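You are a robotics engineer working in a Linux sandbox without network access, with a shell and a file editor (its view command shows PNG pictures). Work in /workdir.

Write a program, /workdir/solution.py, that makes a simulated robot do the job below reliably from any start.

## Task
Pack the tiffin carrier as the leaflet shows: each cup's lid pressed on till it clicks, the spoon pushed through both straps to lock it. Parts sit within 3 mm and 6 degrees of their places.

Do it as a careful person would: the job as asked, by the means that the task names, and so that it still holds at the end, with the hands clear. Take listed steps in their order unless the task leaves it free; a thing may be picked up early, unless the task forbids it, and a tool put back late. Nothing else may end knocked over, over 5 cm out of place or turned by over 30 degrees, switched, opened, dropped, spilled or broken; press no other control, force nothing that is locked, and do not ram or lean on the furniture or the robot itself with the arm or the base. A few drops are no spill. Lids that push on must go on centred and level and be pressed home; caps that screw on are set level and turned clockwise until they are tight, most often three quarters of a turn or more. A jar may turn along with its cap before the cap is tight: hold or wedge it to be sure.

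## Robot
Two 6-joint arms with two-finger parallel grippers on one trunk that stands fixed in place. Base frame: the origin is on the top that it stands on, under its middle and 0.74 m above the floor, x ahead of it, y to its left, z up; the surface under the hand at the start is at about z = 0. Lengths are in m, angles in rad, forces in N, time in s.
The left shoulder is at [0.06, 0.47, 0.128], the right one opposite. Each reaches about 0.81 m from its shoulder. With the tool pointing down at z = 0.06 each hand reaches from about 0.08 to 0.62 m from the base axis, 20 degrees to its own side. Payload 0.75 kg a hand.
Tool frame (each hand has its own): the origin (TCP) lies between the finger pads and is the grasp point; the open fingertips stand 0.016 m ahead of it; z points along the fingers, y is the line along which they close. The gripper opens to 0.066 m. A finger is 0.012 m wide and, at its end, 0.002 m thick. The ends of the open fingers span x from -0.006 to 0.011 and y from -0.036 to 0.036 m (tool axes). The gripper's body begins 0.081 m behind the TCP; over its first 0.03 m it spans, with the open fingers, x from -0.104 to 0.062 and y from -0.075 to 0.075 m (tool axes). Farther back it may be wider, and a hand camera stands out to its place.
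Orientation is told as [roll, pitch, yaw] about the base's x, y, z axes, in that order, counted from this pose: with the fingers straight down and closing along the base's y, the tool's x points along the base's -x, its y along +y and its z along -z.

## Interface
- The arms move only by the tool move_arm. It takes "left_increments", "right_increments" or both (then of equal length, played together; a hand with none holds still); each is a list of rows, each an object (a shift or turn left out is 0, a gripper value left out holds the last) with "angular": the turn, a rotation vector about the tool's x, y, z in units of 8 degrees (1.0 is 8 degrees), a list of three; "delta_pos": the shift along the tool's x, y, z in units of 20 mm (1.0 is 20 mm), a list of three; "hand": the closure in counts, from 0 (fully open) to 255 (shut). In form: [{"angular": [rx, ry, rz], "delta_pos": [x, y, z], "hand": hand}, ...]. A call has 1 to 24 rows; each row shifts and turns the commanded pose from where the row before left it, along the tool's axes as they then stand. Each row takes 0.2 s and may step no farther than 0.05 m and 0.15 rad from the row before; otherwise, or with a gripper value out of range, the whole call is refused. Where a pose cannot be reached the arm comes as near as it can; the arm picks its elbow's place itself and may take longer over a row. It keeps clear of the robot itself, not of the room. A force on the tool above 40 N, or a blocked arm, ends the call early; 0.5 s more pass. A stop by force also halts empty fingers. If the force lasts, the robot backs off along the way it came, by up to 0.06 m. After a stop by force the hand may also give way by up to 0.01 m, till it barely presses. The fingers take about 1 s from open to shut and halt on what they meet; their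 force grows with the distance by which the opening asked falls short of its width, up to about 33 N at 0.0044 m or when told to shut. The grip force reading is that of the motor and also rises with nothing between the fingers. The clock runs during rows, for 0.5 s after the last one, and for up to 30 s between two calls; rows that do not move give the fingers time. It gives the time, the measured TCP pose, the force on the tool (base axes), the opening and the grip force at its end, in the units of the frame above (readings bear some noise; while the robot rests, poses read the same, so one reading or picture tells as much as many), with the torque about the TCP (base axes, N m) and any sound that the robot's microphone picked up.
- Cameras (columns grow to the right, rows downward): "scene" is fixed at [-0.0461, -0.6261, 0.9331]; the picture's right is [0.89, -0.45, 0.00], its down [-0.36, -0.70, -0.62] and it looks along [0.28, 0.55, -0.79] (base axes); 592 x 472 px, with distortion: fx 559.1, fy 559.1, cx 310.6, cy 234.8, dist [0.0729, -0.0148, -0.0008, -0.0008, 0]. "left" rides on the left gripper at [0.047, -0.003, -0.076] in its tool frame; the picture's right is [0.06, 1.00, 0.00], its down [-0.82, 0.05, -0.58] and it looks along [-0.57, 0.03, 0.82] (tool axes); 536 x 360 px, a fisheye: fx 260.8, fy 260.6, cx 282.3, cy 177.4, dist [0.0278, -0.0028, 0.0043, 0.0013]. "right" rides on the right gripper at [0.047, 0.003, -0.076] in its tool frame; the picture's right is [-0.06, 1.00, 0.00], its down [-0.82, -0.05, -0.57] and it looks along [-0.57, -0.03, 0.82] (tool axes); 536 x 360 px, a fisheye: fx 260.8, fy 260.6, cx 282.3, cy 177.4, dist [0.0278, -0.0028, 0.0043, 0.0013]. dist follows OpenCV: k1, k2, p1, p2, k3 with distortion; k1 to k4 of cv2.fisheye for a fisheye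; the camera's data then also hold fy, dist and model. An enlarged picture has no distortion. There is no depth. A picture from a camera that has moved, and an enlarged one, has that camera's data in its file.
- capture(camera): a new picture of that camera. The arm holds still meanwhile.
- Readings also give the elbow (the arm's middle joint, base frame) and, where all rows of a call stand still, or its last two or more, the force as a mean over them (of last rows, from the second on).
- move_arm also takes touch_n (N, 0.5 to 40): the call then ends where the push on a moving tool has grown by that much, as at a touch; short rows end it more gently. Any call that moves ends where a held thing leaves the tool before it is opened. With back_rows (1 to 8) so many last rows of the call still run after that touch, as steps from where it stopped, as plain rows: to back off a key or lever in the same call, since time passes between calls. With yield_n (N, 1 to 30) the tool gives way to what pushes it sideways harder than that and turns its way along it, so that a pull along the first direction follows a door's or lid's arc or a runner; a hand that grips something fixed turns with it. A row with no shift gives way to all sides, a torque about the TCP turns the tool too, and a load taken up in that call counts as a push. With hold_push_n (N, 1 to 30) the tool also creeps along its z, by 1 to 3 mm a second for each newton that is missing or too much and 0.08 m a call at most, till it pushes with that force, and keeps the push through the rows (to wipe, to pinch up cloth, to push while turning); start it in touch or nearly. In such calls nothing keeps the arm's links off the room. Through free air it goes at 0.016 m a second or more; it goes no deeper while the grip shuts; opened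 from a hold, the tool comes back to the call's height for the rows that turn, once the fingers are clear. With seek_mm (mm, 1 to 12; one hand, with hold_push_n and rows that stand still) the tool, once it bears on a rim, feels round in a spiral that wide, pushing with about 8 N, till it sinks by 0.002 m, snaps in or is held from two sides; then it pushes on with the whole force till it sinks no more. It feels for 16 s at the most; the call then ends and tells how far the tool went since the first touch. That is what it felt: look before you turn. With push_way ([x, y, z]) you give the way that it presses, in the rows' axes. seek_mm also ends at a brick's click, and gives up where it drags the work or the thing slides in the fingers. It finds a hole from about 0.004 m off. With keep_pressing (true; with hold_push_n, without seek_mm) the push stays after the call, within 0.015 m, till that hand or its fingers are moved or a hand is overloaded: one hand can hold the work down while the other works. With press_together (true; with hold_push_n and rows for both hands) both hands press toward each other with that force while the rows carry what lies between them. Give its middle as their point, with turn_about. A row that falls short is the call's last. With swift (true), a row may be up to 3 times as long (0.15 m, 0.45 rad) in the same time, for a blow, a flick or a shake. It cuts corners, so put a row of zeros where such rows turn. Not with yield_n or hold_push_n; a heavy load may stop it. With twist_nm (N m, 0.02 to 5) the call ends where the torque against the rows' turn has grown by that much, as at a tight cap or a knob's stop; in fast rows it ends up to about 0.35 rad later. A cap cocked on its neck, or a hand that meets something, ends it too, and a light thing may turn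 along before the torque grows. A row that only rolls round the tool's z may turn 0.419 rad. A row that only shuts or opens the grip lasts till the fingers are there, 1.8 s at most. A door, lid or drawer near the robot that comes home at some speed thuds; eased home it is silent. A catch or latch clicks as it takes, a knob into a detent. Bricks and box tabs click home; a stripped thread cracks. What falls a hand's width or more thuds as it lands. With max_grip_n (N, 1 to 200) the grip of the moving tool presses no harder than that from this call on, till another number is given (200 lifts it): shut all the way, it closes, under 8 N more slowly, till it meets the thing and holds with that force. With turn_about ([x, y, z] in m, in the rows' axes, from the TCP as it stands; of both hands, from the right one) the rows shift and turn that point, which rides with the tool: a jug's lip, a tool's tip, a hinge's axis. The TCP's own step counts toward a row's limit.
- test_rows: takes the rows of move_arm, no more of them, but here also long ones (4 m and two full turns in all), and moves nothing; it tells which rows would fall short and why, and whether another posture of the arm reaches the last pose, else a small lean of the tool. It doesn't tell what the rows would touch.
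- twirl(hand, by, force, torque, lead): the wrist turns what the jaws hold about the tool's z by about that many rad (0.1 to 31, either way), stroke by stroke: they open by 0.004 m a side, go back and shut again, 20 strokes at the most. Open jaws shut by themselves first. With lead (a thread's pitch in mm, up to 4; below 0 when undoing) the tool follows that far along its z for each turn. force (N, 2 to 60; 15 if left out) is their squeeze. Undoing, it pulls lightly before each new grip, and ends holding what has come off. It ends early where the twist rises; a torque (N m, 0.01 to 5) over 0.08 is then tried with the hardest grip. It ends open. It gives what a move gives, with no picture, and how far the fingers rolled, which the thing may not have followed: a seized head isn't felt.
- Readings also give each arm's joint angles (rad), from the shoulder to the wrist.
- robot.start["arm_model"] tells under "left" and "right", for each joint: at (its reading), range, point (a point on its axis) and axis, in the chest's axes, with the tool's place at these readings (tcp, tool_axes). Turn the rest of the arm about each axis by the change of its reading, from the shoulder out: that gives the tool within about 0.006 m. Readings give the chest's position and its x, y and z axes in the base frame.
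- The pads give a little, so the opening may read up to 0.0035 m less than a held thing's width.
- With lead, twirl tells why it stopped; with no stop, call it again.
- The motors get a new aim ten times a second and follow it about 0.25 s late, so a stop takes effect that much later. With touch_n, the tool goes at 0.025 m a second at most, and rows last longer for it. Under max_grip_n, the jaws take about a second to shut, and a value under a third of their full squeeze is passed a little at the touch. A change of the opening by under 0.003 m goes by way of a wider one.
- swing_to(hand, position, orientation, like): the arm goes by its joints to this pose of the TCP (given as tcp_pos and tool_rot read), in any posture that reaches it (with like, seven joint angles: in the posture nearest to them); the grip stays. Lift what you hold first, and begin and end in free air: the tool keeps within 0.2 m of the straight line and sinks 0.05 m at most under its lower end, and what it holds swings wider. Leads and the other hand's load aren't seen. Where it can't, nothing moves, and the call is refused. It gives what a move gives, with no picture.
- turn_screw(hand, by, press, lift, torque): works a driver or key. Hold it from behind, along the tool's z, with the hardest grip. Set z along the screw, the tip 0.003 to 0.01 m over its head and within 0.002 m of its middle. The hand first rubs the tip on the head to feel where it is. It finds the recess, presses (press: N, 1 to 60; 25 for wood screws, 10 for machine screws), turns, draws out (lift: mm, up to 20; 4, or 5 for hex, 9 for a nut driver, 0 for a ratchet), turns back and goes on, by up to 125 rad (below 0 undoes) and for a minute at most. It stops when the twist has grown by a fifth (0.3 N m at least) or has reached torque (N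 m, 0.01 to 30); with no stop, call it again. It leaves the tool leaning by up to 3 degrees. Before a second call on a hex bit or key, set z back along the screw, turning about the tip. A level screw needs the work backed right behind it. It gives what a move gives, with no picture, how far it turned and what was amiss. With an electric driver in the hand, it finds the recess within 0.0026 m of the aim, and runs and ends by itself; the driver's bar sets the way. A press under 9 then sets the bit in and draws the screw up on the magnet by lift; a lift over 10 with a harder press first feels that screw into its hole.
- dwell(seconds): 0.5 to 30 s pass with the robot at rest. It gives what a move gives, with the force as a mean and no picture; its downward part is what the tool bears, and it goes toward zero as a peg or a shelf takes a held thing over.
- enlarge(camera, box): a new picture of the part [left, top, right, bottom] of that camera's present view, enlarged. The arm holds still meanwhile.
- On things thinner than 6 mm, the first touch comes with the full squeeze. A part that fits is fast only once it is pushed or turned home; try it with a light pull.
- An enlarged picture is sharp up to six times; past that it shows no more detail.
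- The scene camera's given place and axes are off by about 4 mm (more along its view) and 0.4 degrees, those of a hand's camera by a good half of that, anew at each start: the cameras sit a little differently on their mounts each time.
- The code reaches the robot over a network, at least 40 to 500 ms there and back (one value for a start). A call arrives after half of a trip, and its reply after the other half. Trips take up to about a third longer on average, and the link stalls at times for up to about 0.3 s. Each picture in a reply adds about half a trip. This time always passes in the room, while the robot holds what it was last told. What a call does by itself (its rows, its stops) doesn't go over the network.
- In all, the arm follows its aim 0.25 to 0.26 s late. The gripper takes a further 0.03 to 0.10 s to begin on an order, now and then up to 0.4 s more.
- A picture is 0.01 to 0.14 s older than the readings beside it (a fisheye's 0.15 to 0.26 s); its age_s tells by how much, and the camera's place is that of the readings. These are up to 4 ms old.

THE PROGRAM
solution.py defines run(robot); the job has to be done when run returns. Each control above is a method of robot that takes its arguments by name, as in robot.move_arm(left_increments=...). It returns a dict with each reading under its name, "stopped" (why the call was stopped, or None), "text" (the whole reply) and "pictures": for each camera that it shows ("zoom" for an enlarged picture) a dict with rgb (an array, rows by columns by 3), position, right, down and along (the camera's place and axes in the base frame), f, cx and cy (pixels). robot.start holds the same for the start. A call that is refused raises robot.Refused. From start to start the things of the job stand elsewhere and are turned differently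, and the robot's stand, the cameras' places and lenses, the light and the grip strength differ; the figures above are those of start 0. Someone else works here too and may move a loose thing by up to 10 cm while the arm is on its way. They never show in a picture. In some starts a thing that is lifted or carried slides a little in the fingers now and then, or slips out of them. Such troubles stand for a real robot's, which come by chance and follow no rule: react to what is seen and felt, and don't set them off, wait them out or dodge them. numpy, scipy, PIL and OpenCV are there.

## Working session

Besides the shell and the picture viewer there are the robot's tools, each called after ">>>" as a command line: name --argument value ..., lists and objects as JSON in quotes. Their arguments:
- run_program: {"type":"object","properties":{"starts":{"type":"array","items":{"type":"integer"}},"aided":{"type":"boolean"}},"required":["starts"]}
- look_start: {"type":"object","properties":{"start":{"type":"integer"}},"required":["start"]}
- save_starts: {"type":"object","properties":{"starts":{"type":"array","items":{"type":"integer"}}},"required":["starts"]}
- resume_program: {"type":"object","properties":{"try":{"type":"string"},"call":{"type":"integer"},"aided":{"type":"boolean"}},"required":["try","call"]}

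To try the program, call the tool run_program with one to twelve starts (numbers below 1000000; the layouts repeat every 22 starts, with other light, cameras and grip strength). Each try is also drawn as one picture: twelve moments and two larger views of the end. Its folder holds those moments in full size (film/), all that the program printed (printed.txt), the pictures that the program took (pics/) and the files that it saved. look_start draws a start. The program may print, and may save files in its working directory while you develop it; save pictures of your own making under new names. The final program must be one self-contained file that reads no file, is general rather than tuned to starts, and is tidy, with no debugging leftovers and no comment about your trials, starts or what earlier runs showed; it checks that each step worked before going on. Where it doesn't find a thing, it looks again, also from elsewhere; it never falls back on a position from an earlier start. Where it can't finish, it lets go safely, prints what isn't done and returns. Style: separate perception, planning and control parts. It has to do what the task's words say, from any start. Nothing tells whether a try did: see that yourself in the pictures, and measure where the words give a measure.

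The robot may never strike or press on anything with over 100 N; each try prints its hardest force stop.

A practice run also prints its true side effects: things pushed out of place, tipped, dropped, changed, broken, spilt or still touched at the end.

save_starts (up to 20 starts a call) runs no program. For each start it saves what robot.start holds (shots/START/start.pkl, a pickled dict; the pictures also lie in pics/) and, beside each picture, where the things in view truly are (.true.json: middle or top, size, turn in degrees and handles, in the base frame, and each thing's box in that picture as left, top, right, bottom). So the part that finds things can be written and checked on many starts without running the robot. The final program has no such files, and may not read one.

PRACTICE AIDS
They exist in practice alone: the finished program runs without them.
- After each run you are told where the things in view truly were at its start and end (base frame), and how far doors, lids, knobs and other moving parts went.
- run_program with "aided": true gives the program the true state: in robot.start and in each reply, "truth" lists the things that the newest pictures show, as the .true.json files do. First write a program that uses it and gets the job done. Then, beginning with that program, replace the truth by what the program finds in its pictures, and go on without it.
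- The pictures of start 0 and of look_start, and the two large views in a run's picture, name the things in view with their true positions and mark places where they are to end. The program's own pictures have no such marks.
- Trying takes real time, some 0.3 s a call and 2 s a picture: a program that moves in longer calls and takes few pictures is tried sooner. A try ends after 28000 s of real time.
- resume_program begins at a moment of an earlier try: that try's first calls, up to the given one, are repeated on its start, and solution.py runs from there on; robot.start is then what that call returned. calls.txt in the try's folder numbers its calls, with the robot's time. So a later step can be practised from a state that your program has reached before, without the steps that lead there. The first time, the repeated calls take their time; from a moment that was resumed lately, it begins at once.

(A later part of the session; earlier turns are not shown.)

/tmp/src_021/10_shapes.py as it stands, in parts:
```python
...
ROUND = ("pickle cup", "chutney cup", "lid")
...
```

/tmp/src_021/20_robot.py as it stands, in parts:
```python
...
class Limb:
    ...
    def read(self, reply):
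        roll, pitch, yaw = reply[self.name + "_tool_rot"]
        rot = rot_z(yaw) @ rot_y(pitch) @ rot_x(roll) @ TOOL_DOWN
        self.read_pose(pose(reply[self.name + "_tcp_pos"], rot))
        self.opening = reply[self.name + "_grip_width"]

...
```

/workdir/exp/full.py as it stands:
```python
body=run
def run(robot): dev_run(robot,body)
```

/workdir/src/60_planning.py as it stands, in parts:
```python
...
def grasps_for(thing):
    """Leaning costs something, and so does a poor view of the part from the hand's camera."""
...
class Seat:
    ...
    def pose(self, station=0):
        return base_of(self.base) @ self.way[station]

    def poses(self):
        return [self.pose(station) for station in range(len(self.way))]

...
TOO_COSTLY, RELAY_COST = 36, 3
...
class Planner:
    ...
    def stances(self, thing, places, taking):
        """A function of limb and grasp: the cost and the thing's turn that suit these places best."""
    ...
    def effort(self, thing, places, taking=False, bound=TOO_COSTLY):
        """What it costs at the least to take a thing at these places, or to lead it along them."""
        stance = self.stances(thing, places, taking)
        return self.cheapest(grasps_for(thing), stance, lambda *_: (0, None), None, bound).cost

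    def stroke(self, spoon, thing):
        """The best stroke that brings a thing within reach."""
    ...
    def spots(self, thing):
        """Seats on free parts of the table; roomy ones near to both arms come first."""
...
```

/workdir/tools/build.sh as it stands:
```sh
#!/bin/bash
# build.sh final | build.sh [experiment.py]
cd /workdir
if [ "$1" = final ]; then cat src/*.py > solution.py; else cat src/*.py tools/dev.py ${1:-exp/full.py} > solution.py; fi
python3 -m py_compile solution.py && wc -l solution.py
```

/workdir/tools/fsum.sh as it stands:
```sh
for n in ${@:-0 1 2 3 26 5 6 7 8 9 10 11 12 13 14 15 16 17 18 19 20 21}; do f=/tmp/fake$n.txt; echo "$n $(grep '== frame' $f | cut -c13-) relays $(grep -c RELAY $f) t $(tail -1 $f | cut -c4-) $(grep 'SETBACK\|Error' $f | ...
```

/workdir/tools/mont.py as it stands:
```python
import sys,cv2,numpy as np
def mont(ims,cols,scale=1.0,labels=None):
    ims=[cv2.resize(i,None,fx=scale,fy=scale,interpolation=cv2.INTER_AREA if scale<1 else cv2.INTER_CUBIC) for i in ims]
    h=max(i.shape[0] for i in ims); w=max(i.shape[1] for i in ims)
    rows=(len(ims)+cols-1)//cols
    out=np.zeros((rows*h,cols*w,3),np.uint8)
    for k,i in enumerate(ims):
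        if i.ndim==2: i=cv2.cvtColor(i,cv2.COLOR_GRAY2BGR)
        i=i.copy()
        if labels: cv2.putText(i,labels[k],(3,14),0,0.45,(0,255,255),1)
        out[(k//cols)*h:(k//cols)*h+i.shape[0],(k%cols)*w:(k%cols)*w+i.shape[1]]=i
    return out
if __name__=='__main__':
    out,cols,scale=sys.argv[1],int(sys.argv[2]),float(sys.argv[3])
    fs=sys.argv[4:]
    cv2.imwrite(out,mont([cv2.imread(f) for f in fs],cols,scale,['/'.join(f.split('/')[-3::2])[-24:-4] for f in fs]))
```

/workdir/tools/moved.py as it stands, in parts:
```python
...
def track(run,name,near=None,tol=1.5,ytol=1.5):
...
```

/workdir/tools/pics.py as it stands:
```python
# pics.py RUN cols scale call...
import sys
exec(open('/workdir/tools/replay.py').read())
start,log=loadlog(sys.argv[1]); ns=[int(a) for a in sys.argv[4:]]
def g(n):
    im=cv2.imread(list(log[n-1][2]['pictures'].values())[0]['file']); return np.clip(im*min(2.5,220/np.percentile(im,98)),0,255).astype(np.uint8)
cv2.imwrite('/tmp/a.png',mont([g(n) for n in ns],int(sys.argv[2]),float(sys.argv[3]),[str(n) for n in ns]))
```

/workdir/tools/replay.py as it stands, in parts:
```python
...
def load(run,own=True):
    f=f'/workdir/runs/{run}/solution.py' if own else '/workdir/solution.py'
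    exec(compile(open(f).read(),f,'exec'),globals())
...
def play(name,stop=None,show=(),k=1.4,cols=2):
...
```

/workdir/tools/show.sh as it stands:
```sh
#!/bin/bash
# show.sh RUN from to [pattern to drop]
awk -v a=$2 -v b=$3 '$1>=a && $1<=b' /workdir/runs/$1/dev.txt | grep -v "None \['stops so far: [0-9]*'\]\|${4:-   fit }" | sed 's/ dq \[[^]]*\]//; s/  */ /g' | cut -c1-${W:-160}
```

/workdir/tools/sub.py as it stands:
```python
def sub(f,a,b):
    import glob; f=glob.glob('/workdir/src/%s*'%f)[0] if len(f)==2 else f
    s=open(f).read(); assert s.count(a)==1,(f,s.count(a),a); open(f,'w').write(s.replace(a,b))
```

```bash
cd /workdir && sed -n 145,283p src/40_world.py; sed -n 60,80p tools/replay.py
```

```text
class Eyes:
    """Takes pictures and corrects the world model by them."""

    def __init__(self, robot, world):
        self.robot, self.world = robot, world
        self.scene_lens = Lens(robot.start["pictures"]["scene"])

    def hand_picture(self, limb):
        picture = Picture(self.robot.capture(camera=limb.name)["pictures"][limb.name], limb.name)
        start = self.robot.start
        mount = inverse(Limb(limb.name, start).pose()) @ camera_pose(start["pictures"][limb.name])
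        limb.read_pose(picture.read_pose @ inverse(mount))
        return picture

    def scene_tile(self, centre, width):
        size = self.scene_lens.size
        half = size / size[0] * np.clip(width, size[0] / 6, size[0]) / 2
        centre = np.clip(centre, half, size - half)
        corners = np.r_[centre - half, centre + half].round().astype(int)
        return self.robot.enlarge(camera="scene", box=corners.tolist())["pictures"]["zoom"]

    def scene_picture(self, *things, margin=0.03):
        """An enlarged view of these things."""
        lens, view = self.scene_lens, inverse(self.world.cameras["scene"].pose())
        points = np.concatenate([carry(view @ thing.pose(), thing.shape.skin) for thing in things])
        pixels = lens.project(points)
        extent = np.ptp(pixels, axis=0) + 2 * margin * lens.focal / points[:, 2].mean()
        centre = (pixels.min(axis=0) + pixels.max(axis=0)) / 2
        return Picture(self.scene_tile(centre, (extent / lens.size).max() * lens.size[0]), "scene")

    def overview(self):
        size = self.scene_lens.size
        return Picture(mosaic([self.scene_tile(size * [u, v], 0.37 * size[0])
                               for u, v in itertools.product((0, 0.5, 1), repeat=2)]), "scene")

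    def screens(self, picture, things=(), margin=-0.3 * MM):
        """What may hide these things in the picture."""
        world = self.world
        screens = [(*fixture, 3 * MM) for fixture in world.fixtures()]
        for name, limb in world.limbs.items():
            if name == picture.camera:
                screens += [(*link, 1.2 * MM) for link in limb.shapes() if link[0] is not PALM]
            else:
                screens += [(*link, 3 * MM) for link in limb.shapes()]
        return screens + [(t.shape, t.pose(), margin) for t in world.known() if t not in things]

    def outline(self, picture, thing):
        return visible_outline(thing.shape, thing.pose(), picture, self.world.cameras[picture.camera].pose(),
                               self.screens(picture, [thing]))

    def match(self, picture, anchor, samples, slack):
        """Fits edge samples that go with the anchor, which may have moved within the slack."""
        world, camera = self.world, self.world.cameras[picture.camera]
        origin = samples[:, 0].mean(axis=0)
        slopes = world.slopes(anchor, origin) - world.slopes(camera, origin)
        shift = lever(origin - base_of(anchor)[:3, 3])
        return Fit(picture, camera.pose(), samples, origin,
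                   slopes @ world.doubt @ slopes.T + shift @ slack @ shift.T)

    def reading(self, fit, anchor, blur=STILL):
        """Rows, values and noise for the filter; the blur is what the samples' own errors leave open."""
        camera = self.world.cameras[fit.picture.camera]
        slopes = self.world.slopes(anchor, fit.origin) - self.world.slopes(camera, fit.origin)
        floor = np.hypot(0.2, 0.4 * fit.pixel / MM)
        noise = np.eye(6) + fit.rows @ (blur + spread(floor, floor, 0.25, 0.2)) @ fit.rows.T
        return fit.rows @ slopes, fit.values, noise

    def best_fit(self, picture, thing, slacks):
        """Fits a thing with all that it bears, trying ever wider slacks while the fit is poor."""
        outlines = [self.outline(picture, part) for part in self.world.things if part.goes_with(thing)]
        samples = np.concatenate([outline for outline, _ in outlines])
        if len(samples) < 16 or max(share for _, share in outlines) < 0.15:
            return None
        best = Match(self.match(picture, thing, samples, STILL), slacks[0] if slacks else STILL)
        for rank, slack in enumerate(slacks):
            fit = self.match(picture, thing, samples, slack)
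            if fit.quality > (max(best.fit.quality + 0.08, 0.5) if rank else best.fit.quality + 0.03):
                best = Match(fit, slack)
            if best.fit.quality > 0.6:
                break
        return best

    def accept(self, matches, thing):
        """Takes in fits if they agree with each other and, within their slack, with the model."""
        world, doubt = self.world, self.world.doubt.copy()
        reading = stacked([self.reading(fit, thing) for fit, _ in matches])
        if world.surprise(*reading) > 6 + 4 * len(matches):
            world.loosen(thing, max((slack for _, slack in matches), key=np.trace))
        if world.surprise(*reading) > 40:
            world.doubt = doubt
            return False
        world.update(*reading)
        return True

    def measure(self, pictures, thing, *slacks):
        """Corrects the pose of a thing, which may have moved within the slacks before the pictures.

        Tells whether it is there, or None if the pictures cannot show that.
        """
        matches = list(filter(None, (self.best_fit(picture, thing, slacks) for picture in pictures)))
        good = sorted((m for m in matches if m.fit.quality > 0.42), key=lambda m: -m.fit.quality)
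        before = thing.pose()
        if not (good and (self.accept(good, thing) or self.accept(good[:1], thing))):
            return False if matches else None
        if len(slacks) > 1 and deviation(thing.pose(), before, thing.shape.skin).max() > 10 * MM:
            self.world.loosen(thing, slacks[0])
            return self.measure(pictures, thing)
        return True

    def calibrate(self, limb):
        """Takes a picture with a hand's camera and corrects that limb and the things around it."""
        picture = self.hand_picture(limb)
        self.check_mount(picture)
        self.align(picture)
        return picture

    def align(self, picture):
        """Finds where a hand's camera is from all the things that are roughly known."""
        limb = self.world.limbs[picture.camera]
        samples = np.concatenate([self.outline(picture, thing)[0] for thing in self.world.known()
                                  if not thing.goes_with(limb)] + [np.zeros((0, 4, 3))])
        if len(samples) > 30:
            fit = self.match(picture, None, samples, spread(2, 2, 0.1, 0.1))
            reading = self.reading(fit, None, spread(2, 2, 0.5, 0.5))
            if fit.quality > 0.3 and self.world.surprise(*reading) < 30:
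                self.world.update(*reading)

    def check_mount(self, picture):
        """Finds how a hand's camera sits from the fingers that it shows."""
        limb, camera = self.world.limbs[picture.camera], self.world.cameras[picture.camera]
        samples = np.concatenate([visible_outline(*finger, picture, camera.pose(), [])[0]
                                  for finger in limb.shapes()[3:]])
        blur = spread(0.2, 0.3, 0.3, 0.3)
        fit = self.match(picture, limb, samples, blur)
        reading = self.reading(fit, limb, blur)
        if fit.quality > 0.5 and self.world.surprise(*reading) < 30:
            self.world.update(*reading)


    DEV.hook=hook; DEV.log=[]; DEV.lines=[]
    try: run(Replay(name,max(wanted)))
    except Halt: pass
    cv2.imwrite('/workdir/v/a.png',mont(ims,min(cols,len(ims)),1,labels))
```

```bash
cd /workdir && export OMP_NUM_THREADS=1 OPENBLAS_NUM_THREADS=1 && cat > exp/r7.py <<'E'
exec(open('/workdir/tools/replay.py').read())
load('022_start11')
k=play('022_start11',show=(103,180,185,188),k=1.1)
E
python3 exp/r7.py; python3 tools/pics.py 022_start11 3 0.8 102 103 179 180 184 185
```

```text
spoon: it cannot be put there as it sits in the hand
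spoon: it cannot be put there as it sits in the hand
spoon: it cannot be put there as it sits in the hand
```

View /tmp/a.png

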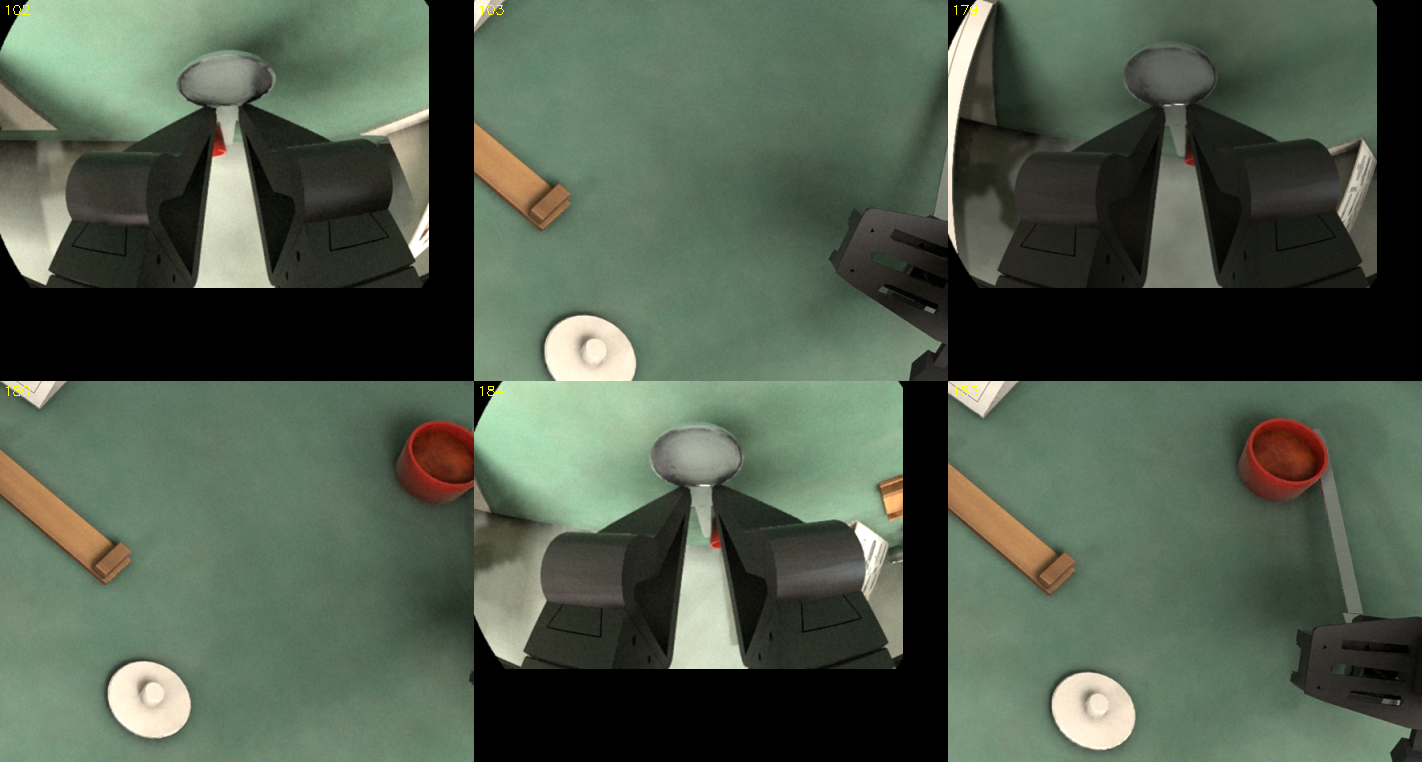

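```bash
cd /workdir && export OMP_NUM_THREADS=1 OPENBLAS_NUM_THREADS=1 && cat > exp/r7.py <<'E'
exec(open('/workdir/tools/replay.py').read())
load('022_start11')
k=play('022_start11',148); H=k['P']; P=H.planner; w=H.world
thing=max((t for t in w.things if t.kind in ROUND),key=lambda t:t.pose()[0,3])
print(thing.pose()[:3,3]*1e3,P.effort(thing,[thing.pose()],True))
g=grasps_for(thing); tk=P.stances(thing,[thing.pose()],True); L=w.limbs['right']
ok=[x for x in g if tk(L,x)[0]<36]; print([(x.cost,tk(L,x)[0]) for x in ok])
for i,s in enumerate(P.spots(thing)[:30]): print(i,s.pose()[:2,3]*1e3,[round(P.stances(thing,s.poses(),True)(L,x)[0],1) for x in ok])
E
python3 exp/r7.py | tail -32;  W=130 tools/show.sh 022_start8 283 300 '   fit ' 
```

```text
[ 769.3 -195.7   -0. ] 36
[]
0 [100. 160.] []
1 [140. 120.] []
2 [100. 120.] []
3 [140. 160.] []
4 [100. 200.] []
5 [300. -80.] []
6 [180. 120.] []
7 [340. -80.] []
8 [140. 200.] []
9 [420. -40.] []
10 [100. 240.] []
11 [ 140. -200.] []
12 [ 100. -200.] []
13 [ 140. -240.] []
14 [ 380. -240.] []
15 [ 380. -160.] []
16 [420. 160.] []
17 [140. 240.] []
18 [ 540. -120.] []
19 [ 380. -200.] []
20 [ 420. -240.] []
21 [ 540. -160.] []
22 [ 340. -280.] []
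23 [ 420. -200.] []
24 [340. 200.] []
25 [ 340. -240.] []
26 [460. 160.] []
27 [220. 240.] []
28 [100. 280.] []
29 [ 500. -200.] []
284 492 see lid True n 107 40 q l93/l93/s98/s100 sur 0 4 [-0. 0. -0.] [ 0. 0.1 -0.1] err far
284 492 AT lid True [ 1. -0.6 7.9] [-0.2 0.2 -0. ] 
285 495 mv l [140 -4 31] miss [ 0.7 -0.2 4.3] F [0.1, 2.0, -0.4]
287 495 see lid True n 107 39 q l89/l93/s100/s100 sur 3 4 [-0. 0.2 0.1] [ 0.5 0.2 -0.5] err far
287 495 AT lid True [ 0.5 -0.1 4.8] [0.2 0.1 0. ] 
288 498 mv l [140 -5 36] miss [ 0.5 -0.4 1.2] F [0.2, 4.8, -3.2]
290 498 see lid True n 106 40 q l91/l91/s100/s100 sur 1 4 [-0.1 0.1 0. ] [ 0.1 0.2 -0.2] err far
290 498 AT lid True [ 0.3 -0.5 9.6] [-0. 0.3 -0. ] 
291 501 mv l [140 -5 31] miss [ 0.7 -0.7 4.3] F [0.6, 1.2, 2.2]
293 501 see lid True n 107 39 q l88/l83/s97/s97 sur 1 3 [-0.1 0.1 0. ] [ 0.1 0.2 -0.2] err far
293 501 AT lid True [ 0.6 -1.3 4.7] [-0.1 0.2 -0. ] 
294 504 mv l [140 -5 35] miss [ 0.3 -0.7 0.7] F [-0.4, 0.2, -2.1]
296 504 see lid True n 107 40 q l83/l83/s100/s100 sur 1 4 [-0.1 0. -0. ] [ 0.1 0.2 -0.2] err far
296 504 AT lid True [ 0.3 -1.1 8.9] [-0.2 0.2 -0. ] 
297 507 mv l [140 -5 31] miss [ 0.4 -0.8 4.5] F [0.2, 1.7, 1.2]
299 507 see lid True n 107 39 q l87/l88/s100/s100 sur 1 3 [-0. 0.1 0. ] [ 0.1 0.2 -0. ] err far
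299 507 AT lid True [ 0.2 -0.9 4.7] [-0.1 0.1 -0. ] 
300 509 mv l [140 -4 35] miss [ 0.3 0.4 -0.1] F [-1.7, 8.7, -4.3]
```

```bash
cd /workdir && export OMP_NUM_THREADS=1 OPENBLAS_NUM_THREADS=1 && awk '$1>=266 && $1<=348' runs/022_start8/dev.txt | grep "mv\|press\|grip\|!!" | cut -c1-150 | head -50;  cat tools/cmd.py
```

```text
268   474   mv l [139  -5  99] miss [-1.1  0.2 -1.1] dq [-2.5  2.6 -0.6  1.   2.2 -5.9] F [-1.3, 6.7, -4.9]
269   476   grip 66.0 -> 65.9 0.0
271   479   mv l [140  -5  57] miss [ 0.1  0.2 -0.6] dq [ 0.   1.3 -0.   0.6  0.3 -0.8] F [1.9, -8.7, 0.7]
273   482   mv l [139  -5  32] miss [-0.4  0.8 -1.2] dq [ 0.1  0.3  3.7 -1.7 -1.7  2.9] F [0.6, -4.3, 0.7]
274   483   mv l [141  -7  31] miss [ 0.8 -1.3  1. ] dq [ 0.3 -0.7 -2.4  2.5 -3.1 -5.9] F [0.2, -7.5, 0.2]
275   485   mv l [140  -6  31] miss [-0.  -0.8  1. ] dq [ 0.5 -2.7  1.  -1.9 -4.1  3.1] F [-0.8, 2.3, -3.3]
276   486   grip 0.0 -> 12.3 33.4
279   489   mv l [140  -5  32] miss [ 0.2 -1.   5.1] dq [  0.3 -10.2  -0.6  -0.3   1.   -0.2] F [-2.7, 7.7, 0.0]
282   492   mv l [141  -5  35] miss [ 1.1 -0.8  0.6] dq [ 1.7  0.5 -3.   1.2 -0.2 -0.9] F [1.9, -13.9, 0.7]
285   495   mv l [140  -4  31] miss [ 0.7 -0.2  4.3] dq [ 0.2 -7.2 -3.1  3.2  7.3 -4.1] F [0.1, 2.0, -0.4]
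288   498   mv l [140  -5  36] miss [ 0.5 -0.4  1.2] dq [ 1.2 -1.  -2.7 -0.9  2.6  0.2] F [0.2, 4.8, -3.2]
291   501   mv l [140  -5  31] miss [ 0.7 -0.7  4.3] dq [ 0.8 -5.8 -5.8  1.   8.3 -0.9] F [0.6, 1.2, 2.2]
294   504   mv l [140  -5  35] miss [ 0.3 -0.7  0.7] dq [-0.4 -1.6  0.3  2.  -3.6  2. ] F [-0.4, 0.2, -2.1]
297   507   mv l [140  -5  31] miss [ 0.4 -0.8  4.5] dq [-0.4 -4.8 -8.2  2.6 11.8 -1.9] F [0.2, 1.7, 1.2]
300   509   mv l [140  -4  35] miss [ 0.3  0.4 -0.1] dq [ 1.   0.3 -0.3 -0.5  2.2  1.3] F [-1.7, 8.7, -4.3]
303   512   mv l [140  -6  31] miss [ 0.2 -2.   4.8] dq [-0.2 -4.4 -9.6  0.4  7.8 -0.7] F [0.9, -11.0, 4.1]
306   515   mv l [140  -5  35] miss [-0.  -0.9  0.2] dq [ 0.5  0.8 -2.2 -2.2 -1.  -0.8] F [0.8, -8.5, -0.6]
309   518   mv l [141  -5  31] miss [ 1.  -0.6  4.5] dq [ 0.8 -8.3 -2.   3.1  3.8 -2.3] F [1.7, -4.3, 2.9]
312   521   mv l [141  -4  34] miss [ 1.2  0.5 -0.3] dq [ 2.1 -1.4  3.5  1.2 -3.4  2.9] F [0.2, -5.8, -0.2]
315   524   mv l [140  -6  31] miss [-0.  -1.4  4.6] dq [-1.4 -6.9 -4.5  2.6  4.2 -2.7] F [0.6, -3.3, 2.2]
318   527   mv l [139  -5  34] miss [-0.1 -0.3 -0.9] dq [-1.6  2.8 -1.5  3.7 -0.1 -1. ] F [2.0, -13.2, 0.7]
321   530   mv l [139  -4  31] miss [-0.1  0.3  4.9] dq [-0.2 -9.1 -2.1  0.   9.2  1.3] F [0.4, 1.1, 1.8]
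322   532   mv l [139  -3  42] miss [-0.1  0.7  2.2] dq [-0.5 -8.2  6.4  1.4 -3.3 -0.9] F [0.3, 6.4, -1.9]
323   534   mv l [139  -5  77] miss [ 0.1 -0.5  0.1] dq [-0.4  2.8 -5.1  0.9  4.2 -0.4] F [-0.3, 1.0, -2.8]
324   535   grip 0.0 -> 12.3 33.2
327   540   mv l [141  -3 148] miss [ 0.5  0.6 -2. ] dq [ 0.9  1.6  4.1  0.7 -1.9 -2. ] F [-1.6, 11.2, -7.6]
330   545   mv l [140  -5  71] miss [-1.  -0.6 -0.7] dq [-0.5  5.5 -6.8 -4.7  6.   1.2] F [0.9, -10.2, 0.9]
333   549   mv l [140  -4  33] miss [-0.7 -0.2 -1.5] dq [-0.6  4.9 -3.2 -2.5  2.6  3.5] F [-0.2, -6.5, -0.8]
336   552   mv l [140  -4  31] miss [-0.6 -0.3  4.1] dq [-1.8 -5.7 -5.4  1.1 10.6 -2.6] F [-1.1, 9.0, -0.3]
339   556   mv l [140  -5  31] miss [-0.3 -1.   4.1] dq [-1.3 -4.8 -6.7  1.   8.7 -4.8] F [-0.2, -3.8, 0.9]
340   557   mv l [140  -5  31] miss [-0.2 -1.4  4.2] dq [-0.6 -6.2 -4.5 -0.6  3.5 -3.5] F [0.5, -6.7, 3.0]
341   559   mv l [140  -5  31] miss [-0.2 -1.3  4.2] dq [-0.6 -7.7 -1.8 -0.3  0.2 -1.8] F [1.6, -9.2, 3.0]
342   560   mv l [140  -5  31] miss [-0.2 -1.3  4.1] dq [-0.6 -7.5 -1.6 -0.3 -0.1 -1.8] F [0.6, -3.1, 0.0]
343   562   mv l [140  -5  31] miss [-0.2 -1.2  4.1] dq [-0.6 -7.8 -1.1 -0.3 -0.3 -1.8] F [1.5, -9.0, 3.2]
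344   564   press [-0. -0. -2.] off [-0.4 -1.3  4.2 -9.3 -0.9  1.3] F [0.2, -3.5, 10.6]
346   566   grip 20.0 -> 20.3 0.2
347   569   mv l [141  -5  76] miss [-0.2 -0.5  0.4] dq [ 0.6  0.1 -1.7 -2.7  0.4  3.7] F [0.3, -10.9, 0.9]
# commanded joints (by my model) against the readings, call by call
import sys
exec(open('/workdir/solution.py').read())
run_,hand,a,b=sys.argv[1],sys.argv[2],int(sys.argv[3]),int(sys.argv[4])
start,log=pickle.load(open(f'/workdir/runs/{run_}/log.pkl','rb')); L=Limb(hand,start); T=L.pose()
for i,(n,kw,d) in enumerate(log[:b]):
    rows=kw.get(hand+'_increments',[])
    for r in rows: T=T@pose(np.array(r.get('delta_pos',[0,0,0]))*.02,rot_of(np.array(r.get('angular',[0,0,0]))*8*DEG))
    if n=='swing_to' and kw['hand']==hand: T=pose(kw['position'],Rotation.from_euler('xyz',kw['orientation']).as_matrix()@TOOL_DOWN)
    elif not rows: continue
    L.read(d)
    if i+1>=a: print(i+1,n[:4],len(rows),'cmd',joints_for(inverse(L.shoulder)@T)[[1,2,4]].round(3).tolist(),'got',d[hand+'_joint angles'][1::2],'dpos',difference(L.pose(),T)[:3]*1e3,'t %.1f'%d['time'])
    if d['stopped']: T=L.pose()
```

```bash
cd /workdir && export OMP_NUM_THREADS=1 OPENBLAS_NUM_THREADS=1 && python3 - <<'E'
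import sys; sys.path.insert(0,'tools')
from sub import sub
sub('60','''        for spot in self.spots(thing)[:8 if thing.kind in ROUND else 60] if best.cost > RELAY_COST + 3 else []:
''','''        for count, spot in enumerate(self.spots(thing)[:60] if best.cost > RELAY_COST + 3 else []):
            if count >= 8 and best.limb and thing.kind in ROUND:
                break
''')
sub('60','''    return (2 * max(0, 1 - room / 0.25) ** 2 + 8 * max(0, 1.15 - joints[2]) ** 2
''','''    return (2 * max(0, 1 - room / 0.25) ** 2 + 8 * max(0, 1.15 - joints[2]) ** 2 + 40 * max(0, 0.62 - joints[2])
''')
sub('60','TOO_COSTLY, RELAY_COST = 36, 3','TOO_COSTLY, RELAY_COST = 44, 3')
sub('60','''                cost = abs(length) / 100 + self.effort(thing, stroke.track[-1:], True, best[0])
''','''                beyond = pose(1.025 * stroke.track[-1][:3, 3])
                cost = abs(length) / 100 + self.effort(thing, [beyond], True, best[0])
''')
sub('60','''"""The best stroke that brings a thing within reach."""''','''"""The best stroke that brings a thing well within reach."""''')
E
cp /tmp/fake*.txt /tmp/old/; tools/build.sh && timeout 570 python3 tools/fake.py > /tmp/fake.out 2>&1; bash tools/fsum.sh | cut -c1-150; cat /tmp/fake.out | cut -c1-200; grep -h "== stroke" -A1 /tmp/fake*.txt; for n in 0 1 2 3 26 5 6 7 8 9 10 11 12 13 14 15 16 17 18 19 20 21; do grep "cost [1-4][0-9]\." /tmp/fake$n.txt | cut -c19- | sed "s/^/$n /"; done
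```

```text
2295 solution.py
0  frame [370. 163.] 13 relays 6 t   1240 cpu 29 
1  frame [362.  55.] 87 relays 5 t   1342 cpu 46 
2  frame [376. 152.] 81 relays 5 t   1191 cpu 29 
3  frame [352. 290.] 69 relays 1 t    927 cpu 20 
26  frame [375. 248.] 75 relays 2 t   1039 cpu 23 
5  frame [371. 100.] 83 relays 6 t   1280 cpu 32 
6  frame [184. 151.] 79 relays 3 t   1060 cpu 27 
7  frame [385. 104.] 68 relays 7 t   1327 cpu 39 
8  frame [386. 268.] -53 relays 1 t    962 cpu 30 
9  frame [400. 203.] -87 relays 2 t   1023 cpu 26 
10  frame [370. 128.] -84 relays 6 t   1269 cpu 34 
11  frame [429. 279.] 20 relays 2 t   1015 cpu 43 
12  frame [201. 302.] 9 relays 1 t    925 cpu 21 
13  frame [354. 149.] 80 relays 5 t   1193 cpu 28 
14  frame [381. 227.] 87 relays 2 t   1033 cpu 23 
15  frame [363. 229.] -81 relays 2 t   1002 cpu 20 
16  frame [475. 286.] -67 relays 1 t    936 cpu 21 
17  frame [389.  77.] -86 relays 9 t   1519 cpu 52 
18  frame [347. 121.] -87 relays 8 t   1406 cpu 40 
19  frame [367. 136.] 63 relays 4 t   1144 cpu 27 
20  frame [273. 150.] 4 relays 2 t   1030 cpu 29 
21  frame [183. 318.] 3 relays 1 t    919 cpu 22 
101   220 == stroke [695.2  27.8] [ 735.2 -198.7] yaw -170 cpu 3
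101   220 == plan spoon at [511.   3.] by right cost 22.3/12.3 w 13 lean -48 RELAY [ 654. -193.] cpu 14
--
327   719 == stroke [682.2 -40.7] [566.5  97.2] yaw -140 cpu 9
327   719 == plan spoon at [507.  -0.] by right cost 3.3/2.5 w 13 lean -38 RELAY [519.  31.] cpu 0
26 lid at [678. -51.] by right cost 10.8/3.6 w 12 lean -54 RELAY [220.  40.] cpu 1
5 lid at [ 719. -154.] by right cost 10.2/3.3 w 12 lean -50 RELAY [180.  40.] cpu 1
11 spoon at [511.   3.] by right cost 22.3/12.3 w 13 lean -48 RELAY [ 654. -193.] cpu 14
11 pickle cup at [ 735. -199.] by right cost 11.7/3.6 w 54 lean -50 RELAY [300. -80.] cpu 5
14 spoon at [580. -56.] by right cost 28.5/16.0 w 13 lean -0 RELAY [220.  -0.] cpu 2
19 spoon at [ 614. -114.] by right cost 27.9/16.0 w 13 lean -0 RELAY [220.  40.] cpu 3
```

>>> run_program --starts '[94,96,99,102,107,92,93]' --aided true

```text
start 94: the program ran to its end; ended at 1622 s after 991 calls; force stops 0; side effects: none; picture: runs/023_start94/film.png
truly, at the start (base frame, m): tiffin frame middle [0.186, 0.154, 0.102], turned 79.0 degrees; rice tier middle [0.187, 0.343, 0.031], turned 1.0 degrees; empty tier middle [0.369, 0.312, 0.031], turned 79.0 degrees; pickle cup middle [0.25, 0.02, 0.016], turned -88.0 degrees; pickle cup middle [0.437, 0.167, 0.016], turned 75.0 degrees; pickle cup middle [0.309, -0.143, 0.016], turned -69.0 degrees; empty tier middle [0.471, 0.537, 0.031], turned 171.0 degrees; chutney cup middle [0.221, -0.113, 0.016], turned 54.0 degrees; chutney cup middle [0.5, 0.063, 0.016], turned -49.0 degrees; chutney cup middle [0.454, -0.034, 0.016], turned 91.0 degrees; tiffin cover middle [0.253, 0.604, 0.025], turned 162.0 degrees; locking spoon middle [0.517, -0.154, 0.013], turned -92.0 degrees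; cup lid middle [0.091, -0.138, 0.01], turned 76.0 degrees; cup lid middle [0.717, -0.162, 0.01], turned -72.0 degrees; cup lid middle [0.369, 0.069, 0.01], turned 34.0 degrees; cup lid middle [0.175, -0.213, 0.01], turned -67.0 degrees
truly, at the end (base frame, m): tiffin frame middle [0.182, 0.151, 0.102], turned 81.0 degrees; rice tier middle [0.182, 0.15, 0.036], turned 81.0 degrees; empty tier middle [0.183, 0.151, 0.092], turned 81.0 degrees; empty tier middle [0.183, 0.151, 0.148], turned 81.0 degrees; tiffin cover middle [0.182, 0.151, 0.198], turned -99.0 degrees; locking spoon middle [0.186, 0.18, 0.182], turned 81.0 degrees; cooker tank middle [0.37, -0.74, 0.057], turned -90.0 degrees; priming dish middle [0.367, -0.937, 0.015], turned -90.0 degrees; cooker leg middle [0.22, -0.526, 0.106], turned -101.0 degrees; parts board middle [0.33, -1.025, 0.008], turned -90.0 degrees; outer burner cap middle [0.367, -1.025, 0.023], turned -90.0 degrees
rice tier: its lugs are elsewhere than they seemed
pickle cup: it is not where it was
pickle cup: the arm stopped: stopped in row 9 (left hand): the held thing left the tool; the commanded pose is now the measured one
pickle cup: it has slipped out of the fingers
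empty tier: it has slipped out of the fingers
empty tier: the arm stopped: stopped in row 1 (left hand): the held thing left the tool; the commanded pose is now the measured one
empty tier: its lugs are elsewhere than they seemed

start 96: the program ran to its end; ended at 1228 s after 878 calls; force stops 0; side effects: none; picture: runs/023_start96/film.png
truly, at the start (base frame, m): tiffin frame middle [0.383, 0.27, 0.102], turned -53.0 degrees; rice tier middle [0.257, 0.53, 0.031], turned 52.0 degrees; empty tier middle [0.441, 0.478, 0.031], turned -97.0 degrees; pickle cup middle [0.162, 0.343, 0.016], turned -113.0 degrees; pickle cup middle [0.528, 0.171, 0.016], turned -102.0 degrees; pickle cup middle [0.361, 0.086, 0.016], turned -174.0 degrees; empty tier middle [0.545, 0.723, 0.031], turned 79.0 degrees; chutney cup middle [0.009, 0.109, 0.016], turned 2.0 degrees; chutney cup middle [0.11, 0.227, 0.016], turned 6.0 degrees; chutney cup middle [0.56, 0.269, 0.016], turned -72.0 degrees; tiffin cover middle [0.192, 0.768, 0.025], turned -17.0 degrees; locking spoon middle [0.5, -0.003, 0.013], turned -90.0 degrees; cup lid middle [0.327, -0.05, 0.01], turned -68.0 degrees; cup lid middle [0.414, -0.081, 0.01], turned -20.0 degrees; cup lid middle [0.567, 0.016, 0.01], turned -90.0 degrees; cup lid middle [0.231, -0.092, 0.01], turned 144.0 degrees
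truly, at the end (base frame, m): tiffin frame middle [0.383, 0.269, 0.102], turned -53.0 degrees; rice tier middle [0.383, 0.269, 0.036], turned -53.0 degrees; empty tier middle [0.384, 0.269, 0.092], turned 127.0 degrees; empty tier middle [0.383, 0.269, 0.148], turned 127.0 degrees; tiffin cover middle [0.382, 0.27, 0.198], turned -53.0 degrees; locking spoon middle [0.366, 0.292, 0.182], turned 128.0 degrees; parts board middle [0.33, -0.875, 0.008], turned -90.0 degrees; outer burner cap middle [0.367, -0.875, 0.023], turned -90.0 degrees; priming dish middle [0.367, -0.787, 0.015], turned -90.0 degrees
rice tier: it is not where it was
rice tier: the arm stopped: stopped in row 9 (left hand): the held thing left the tool; the commanded pose is now the measured one
rice tier: it has slipped out of the fingers
empty tier: its lugs are elsewhere than they seemed

start 99: the program ran to its end; ended at 791 s after 545 calls; force stops 0; side effects: none; picture: runs/023_start99/film.png
truly, at the start (base frame, m): tiffin frame middle [0.429, 0.28, 0.102], turned 20.0 degrees; rice tier middle [0.258, 0.454, 0.031], turned 177.0 degrees; empty tier middle [0.431, 0.513, 0.031], turned -99.0 degrees; pickle cup middle [0.263, 0.308, 0.016], turned -65.0 degrees; pickle cup middle [0.242, 0.159, 0.016], turned -145.0 degrees; pickle cup middle [0.692, 0.025, 0.016], turned -35.0 degrees; empty tier middle [0.508, 0.746, 0.031], turned -145.0 degrees; chutney cup middle [0.248, 0.058, 0.016], turned -91.0 degrees; chutney cup middle [0.181, 0.304, 0.016], turned 95.0 degrees; chutney cup middle [0.103, 0.031, 0.016], turned -153.0 degrees; tiffin cover middle [0.317, 0.72, 0.025], turned 81.0 degrees; locking spoon middle [0.505, 0.0, 0.013], turned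 -92.0 degrees; cup lid middle [0.237, -0.025, 0.01], turned 180.0 degrees; cup lid middle [0.169, -0.108, 0.01], turned -60.0 degrees; cup lid middle [0.357, 0.101, 0.01], turned 79.0 degrees; cup lid middle [0.365, 0.015, 0.01], turned -9.0 degrees
truly, at the end (base frame, m): tiffin frame middle [0.415, 0.275, 0.102], turned 26.0 degrees; rice tier middle [0.415, 0.276, 0.036], turned -153.0 degrees; empty tier middle [0.415, 0.275, 0.092], turned -153.0 degrees; pickle cup middle [0.431, 0.247, 0.083], turned -66.0 degrees; pickle cup middle [0.433, 0.304, 0.083], turned -177.0 degrees; pickle cup middle [0.692, 0.025, 0.016], turned -35.0 degrees; empty tier middle [0.508, 0.746, 0.031], turned -145.0 degrees; chutney cup middle [0.248, 0.058, 0.016], turned -91.0 degrees; chutney cup middle [0.181, 0.304, 0.016], turned 95.0 degrees; chutney cup middle [0.103, 0.031, 0.016], turned -153.0 degrees; tiffin cover middle [0.317, 0.72, 0.025], turned 81.0 degrees; locking spoon middle [0.508, 0.022, 0.002], turned -101.0 degrees; cup lid middle [0.237, -0.025, 0.01], turned 180.0 degrees; cup lid middle [0.169, -0.108, 0.01], turned -60.0 degrees; cup lid middle [0.357, 0.101, 0.01], turned 79.0 degrees; cup lid middle [0.365, 0.015, 0.01], turned -9.0 degrees
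rice tier: it has turned in the fingers
rice tier: it cannot be put there as it sits in the hand
rice tier: it cannot be put there as it sits in the hand
empty tier: its lugs are elsewhere than they seemed
empty tier: it does not go in
spoon: the fingers missed it
spoon: the fingers missed it
spoon: the fingers missed it
spoon: the fingers missed it
spoon: the arm stopped: stopped in row 5 (right hand): the held thing left the tool; the commanded pose is now the measured one
spoon: it has slipped out of the fingers
spoon: the arm stopped: stopped in row 4 (right hand): the held thing left the tool; the commanded pose is now the measured one
spoon: it has slipped out of the fingers
spoon: it has slipped out of the fingers
spoon: it has slipped out of the fingers
Not finished: the spoon could not be brought to its place. Not packed: pickle cup, lid, lid, lid, empty tier, chutney cup, chutney cup, chutney cup, lid, lid, lid, cover, spoon.

start 102: the program ran to its end; ended at 1549 s after 962 calls; force stops 0; side effects: none; picture: runs/023_start102/film.png
truly, at the start (base frame, m): tiffin frame middle [0.374, 0.233, 0.102], turned -93.0 degrees; rice tier middle [0.177, 0.313, 0.031], turned 172.0 degrees; empty tier middle [0.412, 0.424, 0.031], turned -87.0 degrees; pickle cup middle [0.153, -0.002, 0.016], turned -128.0 degrees; pickle cup middle [0.41, 0.108, 0.016], turned -163.0 degrees; pickle cup middle [0.09, 0.151, 0.016], turned 51.0 degrees; empty tier middle [0.491, 0.688, 0.031], turned 29.0 degrees; chutney cup middle [0.239, 0.201, 0.016], turned 127.0 degrees; chutney cup middle [0.317, -0.003, 0.016], turned -91.0 degrees; chutney cup middle [0.278, 0.102, 0.016], turned 136.0 degrees; tiffin cover middle [0.204, 0.638, 0.025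], turned 102.0 degrees; locking spoon middle [0.572, -0.052, 0.013], turned -57.0 degrees; cup lid middle [0.245, -0.084, 0.01], turned -90.0 degrees; cup lid middle [0.053, -0.09, 0.01], turned 15.0 degrees; cup lid middle [0.435, -0.024, 0.01], turned -26.0 degrees; cup lid middle [0.149, -0.154, 0.01], turned -60.0 degrees
truly, at the end (base frame, m): tiffin frame middle [0.374, 0.232, 0.102], turned -93.0 degrees; rice tier middle [0.374, 0.231, 0.036], turned 87.0 degrees; empty tier middle [0.373, 0.231, 0.092], turned -93.0 degrees; empty tier middle [0.373, 0.233, 0.148], turned -93.0 degrees; tiffin cover middle [0.373, 0.233, 0.198], turned 88.0 degrees; locking spoon middle [0.375, 0.262, 0.182], turned 87.0 degrees; parts board middle [0.33, -0.925, 0.008], turned -90.0 degrees; outer burner cap middle [0.367, -0.925, 0.023], turned -90.0 degrees; priming dish middle [0.367, -0.837, 0.015], turned -90.0 degrees
pickle cup: it is not where it was
lid: it has turned in the fingers
lid: it cannot be put there as it sits in the hand
lid: it cannot be put there as it sits in the hand

start 107: the program ran to its end; ended at 1300 s after 877 calls; force stops 0; side effects: none; picture: runs/023_start107/film.png
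truly, at the start (base frame, m): tiffin frame middle [0.368, 0.138, 0.102], turned 63.0 degrees; rice tier middle [0.171, 0.267, 0.031], turned 5.0 degrees; empty tier middle [0.39, 0.397, 0.031], turned -5.0 degrees; pickle cup middle [0.186, 0.037, 0.016], turned 167.0 degrees; pickle cup middle [0.521, 0.062, 0.016], turned -160.0 degrees; pickle cup middle [0.175, 0.129, 0.016], turned 45.0 degrees; empty tier middle [0.514, 0.605, 0.031], turned -57.0 degrees; chutney cup middle [0.249, -0.096, 0.016], turned -90.0 degrees; chutney cup middle [0.145, -0.072, 0.016], turned -11.0 degrees; chutney cup middle [0.442, -0.031, 0.016], turned 141.0 degrees; tiffin cover middle [0.283, 0.572, 0.025], turned -18.0 degrees; locking spoon middle [0.613, -0.112, 0.013], turned -62.0 degrees; cup lid middle [0.348, -0.11, 0.01], turned 64.0 degrees; cup lid middle [0.431, -0.132, 0.01], turned 87.0 degrees; cup lid middle [0.199, -0.191, 0.01], turned 143.0 degrees; cup lid middle [0.08, -0.205, 0.01], turned -90.0 degrees
truly, at the end (base frame, m): tiffin frame middle [0.368, 0.135, 0.102], turned 64.0 degrees; rice tier middle [0.367, 0.135, 0.036], turned -116.0 degrees; empty tier middle [0.368, 0.133, 0.092], turned -116.0 degrees; pickle cup middle [0.395, 0.151, 0.083], turned -127.0 degrees; pickle cup middle [0.141, 0.03, 0.016], turned 10.0 degrees; empty tier middle [0.514, 0.605, 0.031], turned -57.0 degrees; chutney cup middle [0.249, -0.096, 0.016], turned -90.0 degrees; chutney cup middle [0.145, -0.072, 0.016], turned -11.0 degrees; chutney cup middle [0.442, -0.031, 0.016], turned 141.0 degrees; tiffin cover middle [0.283, 0.572, 0.025], turned -18.0 degrees; locking spoon middle [0.613, -0.112, 0.013], turned -62.0 degrees; cup lid middle [0.338, 0.148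, 0.104], turned 99.0 degrees; cup lid middle [0.141, 0.03, 0.037], turned 70.0 degrees; cup lid middle [0.199, -0.191, 0.01], turned 143.0 degrees; cup lid middle [0.08, -0.205, 0.01], turned -90.0 degrees; cup lid middle [0.324, -0.282, 0.01], turned -99.0 degrees
lid: it did not click
lid: it did not click
lid: it did not click
lid: it does not go in
lid: it does not go in
lid: it does not go in
lid: it does not go in
lid: it does not go in
lid: it does not go in
lid: it does not go in
lid: it has turned in the fingers
lid: it cannot be put there as it sits in the hand
lid: it cannot be put there as it sits in the hand
lid: it cannot be put there as it sits in the hand
lid: it cannot be put there as it sits in the hand
Not finished: the lid could not be brought to its place. Not packed: lid, lid, empty tier, chutney cup, chutney cup, chutney cup, lid, lid, lid, cover, spoon.

start 92: the simulator could not run this start; take another

start 93: the program ran to its end; ended at 967 s after 703 calls; force stops 0; side effects: none; picture: runs/023_start93/film.png
truly, at the start (base frame, m): tiffin frame middle [0.375, 0.106, 0.102], turned -97.0 degrees; rice tier middle [0.167, 0.317, 0.031], turned -114.0 degrees; empty tier middle [0.382, 0.304, 0.031], turned -17.0 degrees; pickle cup middle [0.206, 0.104, 0.016], turned -53.0 degrees; pickle cup middle [0.106, 0.115, 0.016], turned -103.0 degrees; pickle cup middle [0.534, 0.104, 0.016], turned -138.0 degrees; empty tier middle [0.51, 0.534, 0.031], turned -2.0 degrees; chutney cup middle [0.136, -0.109, 0.016], turned 62.0 degrees; chutney cup middle [0.327, -0.078, 0.016], turned -171.0 degrees; chutney cup middle [0.536, -0.026, 0.016], turned -84.0 degrees; tiffin cover middle [0.246, 0.609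, 0.025], turned 139.0 degrees; locking spoon middle [0.478, -0.214, 0.013], turned -104.0 degrees; cup lid middle [0.238, -0.147, 0.01], turned 97.0 degrees; cup lid middle [0.242, -0.001, 0.01], turned 79.0 degrees; cup lid middle [0.632, -0.122, 0.01], turned -93.0 degrees; cup lid middle [0.325, -0.2, 0.01], turned -98.0 degrees
truly, at the end (base frame, m): tiffin frame middle [0.398, 0.034, 0.102], turned -94.0 degrees; rice tier middle [0.398, 0.033, 0.036], turned 86.0 degrees; empty tier middle [0.398, 0.032, 0.092], turned 86.0 degrees; pickle cup middle [0.186, -0.005, 0.016], turned -103.0 degrees; pickle cup middle [0.416, 0.06, 0.083], turned -18.0 degrees; empty tier middle [0.51, 0.534, 0.031], turned -2.0 degrees; chutney cup middle [0.136, -0.109, 0.016], turned 62.0 degrees; chutney cup middle [0.327, -0.078, 0.016], turned -171.0 degrees; chutney cup middle [0.536, -0.026, 0.016], turned -84.0 degrees; tiffin cover middle [0.246, 0.609, 0.025], turned 139.0 degrees; locking spoon middle [0.478, -0.214, 0.013], turned -104.0 degrees; cup lid middle [0.238, -0.147, 0.01], turned 97.0 degrees; cup lid middle [0.186, -0.005, 0.037], turned 2.0 degrees; cup lid middle [0.632, -0.122, 0.01], turned -93.0 degrees; cup lid middle [0.325, -0.2, 0.01], turned -98.0 degrees; cup lid middle [0.366, 0.037, 0.104], turned -48.0 degrees
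lid: it did not click
lid: it does not go in
lid: it has turned in the fingers
lid: it does not go in
lid: it does not go in
lid: it does not go in
lid: it does not go in
lid: it cannot be put there as it sits in the hand
lid: it cannot be put there as it sits in the hand
lid: it cannot be put there as it sits in the hand
lid: it cannot be put there as it sits in the hand
lid: it cannot be put there as it sits in the hand
lid: it cannot be put there as it sits in the hand
lid: it cannot be put there as it sits in the hand
lid: it cannot be put there as it sits in the hand
lid: it cannot be put there as it sits in the hand
lid: it cannot be put there as it sits in the hand
Not finished: the lid could not be brought to its place. Not packed: lid, lid, empty tier, chutney cup, chutney cup, chutney cup, lid, lid, lid, cover, spoon.
```

```bash
cd /workdir && grep "==\|SETB\|snap" runs/023_start107/dev.txt | cut -c1-110; echo; grep "==\|SETB\|snap" runs/023_start93/dev.txt | cut -c1-110 | uniq -f2
```

```text
 21    42 == plan rice tier at [175. 268.] by left cost 0.4/0.0 w 3 lean 0 cpu 0
 88   142 == plan empty tier at [392. 397.] by left cost 0.3/0.0 w 3 lean -0 cpu 0
144   225 == plan pickle cup at [523.  63.] by left cost 4.6/0.8 w 3 lean -12 cpu 1
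185   291 == plan pickle cup at [179. 131.] by left cost 3.0/1.6 w 3 lean -24 cpu 1
225   359 == plan pickle cup at [189.  39.] by left cost 3.1/1.6 w 3 lean -24 cpu 1
268   429 == plan lid at [ 351. -109.] by left cost 3.5/1.9 w 12 lean -28 cpu 1
297   483   !! move_arm None ['heard: snap']
308   496 == plan lid at [ 434. -132.] by right cost 4.7/0.0 w 12 lean -0 RELAY [180.  40.] cpu 2
343   559 == plan lid at [177.  43.] by left cost 1.7/1.0 w 12 lean -15 cpu 0
381   635 ** SETBACK it did not click
397   656 ** SETBACK it did not click
417   683 ** SETBACK it did not click
475   764 ** SETBACK it does not go in
531   838 ** SETBACK it does not go in
587   909 ** SETBACK it does not go in
643   980 ** SETBACK it does not go in
699  1052 ** SETBACK it does not go in
755  1125 ** SETBACK it does not go in
811  1196 ** SETBACK it does not go in
862  1258 ** SETBACK it has turned in the fingers
864  1260 ** SETBACK it cannot be put there as it sits in the hand
866  1265 ** SETBACK it cannot be put there as it sits in the hand
868  1270 ** SETBACK it cannot be put there as it sits in the hand
870  1274 ** SETBACK it cannot be put there as it sits in the hand

 24    45 == plan rice tier at [163. 324.] by left cost 0.5/0.0 w 3 lean 0 cpu 0
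 83   125 == plan empty tier at [378. 312.] by left cost 0.5/0.0 w 3 lean -0 cpu 0
140   200 == plan pickle cup at [531. 112.] by left cost 3.7/0.8 w 3 lean -12 cpu 1
180   256 == plan pickle cup at [204. 111.] by left cost 2.9/1.6 w 3 lean -24 cpu 1
221   315 == plan pickle cup at [104. 122.] by left cost 3.1/1.6 w 3 lean -24 cpu 1
260   371 == plan lid at [441. -19.] by right cost 5.4/1.0 w 12 lean -15 RELAY [100. 120.] cpu 2
299   439 == plan lid at [100. 120.] by left cost 1.0/0.0 w 12 lean -0 cpu 0
336   501   !! move_arm None ['heard: snap']
349   514 == plan lid at [238.   5.] by left cost 1.8/1.0 w 12 lean -15 cpu 0
383   567 ** SETBACK it did not click
433   616 ** SETBACK it does not go in
449   636 ** SETBACK it has turned in the fingers
507   708 ** SETBACK it does not go in
679   909 ** SETBACK it cannot be put there as it sits in the hand
```

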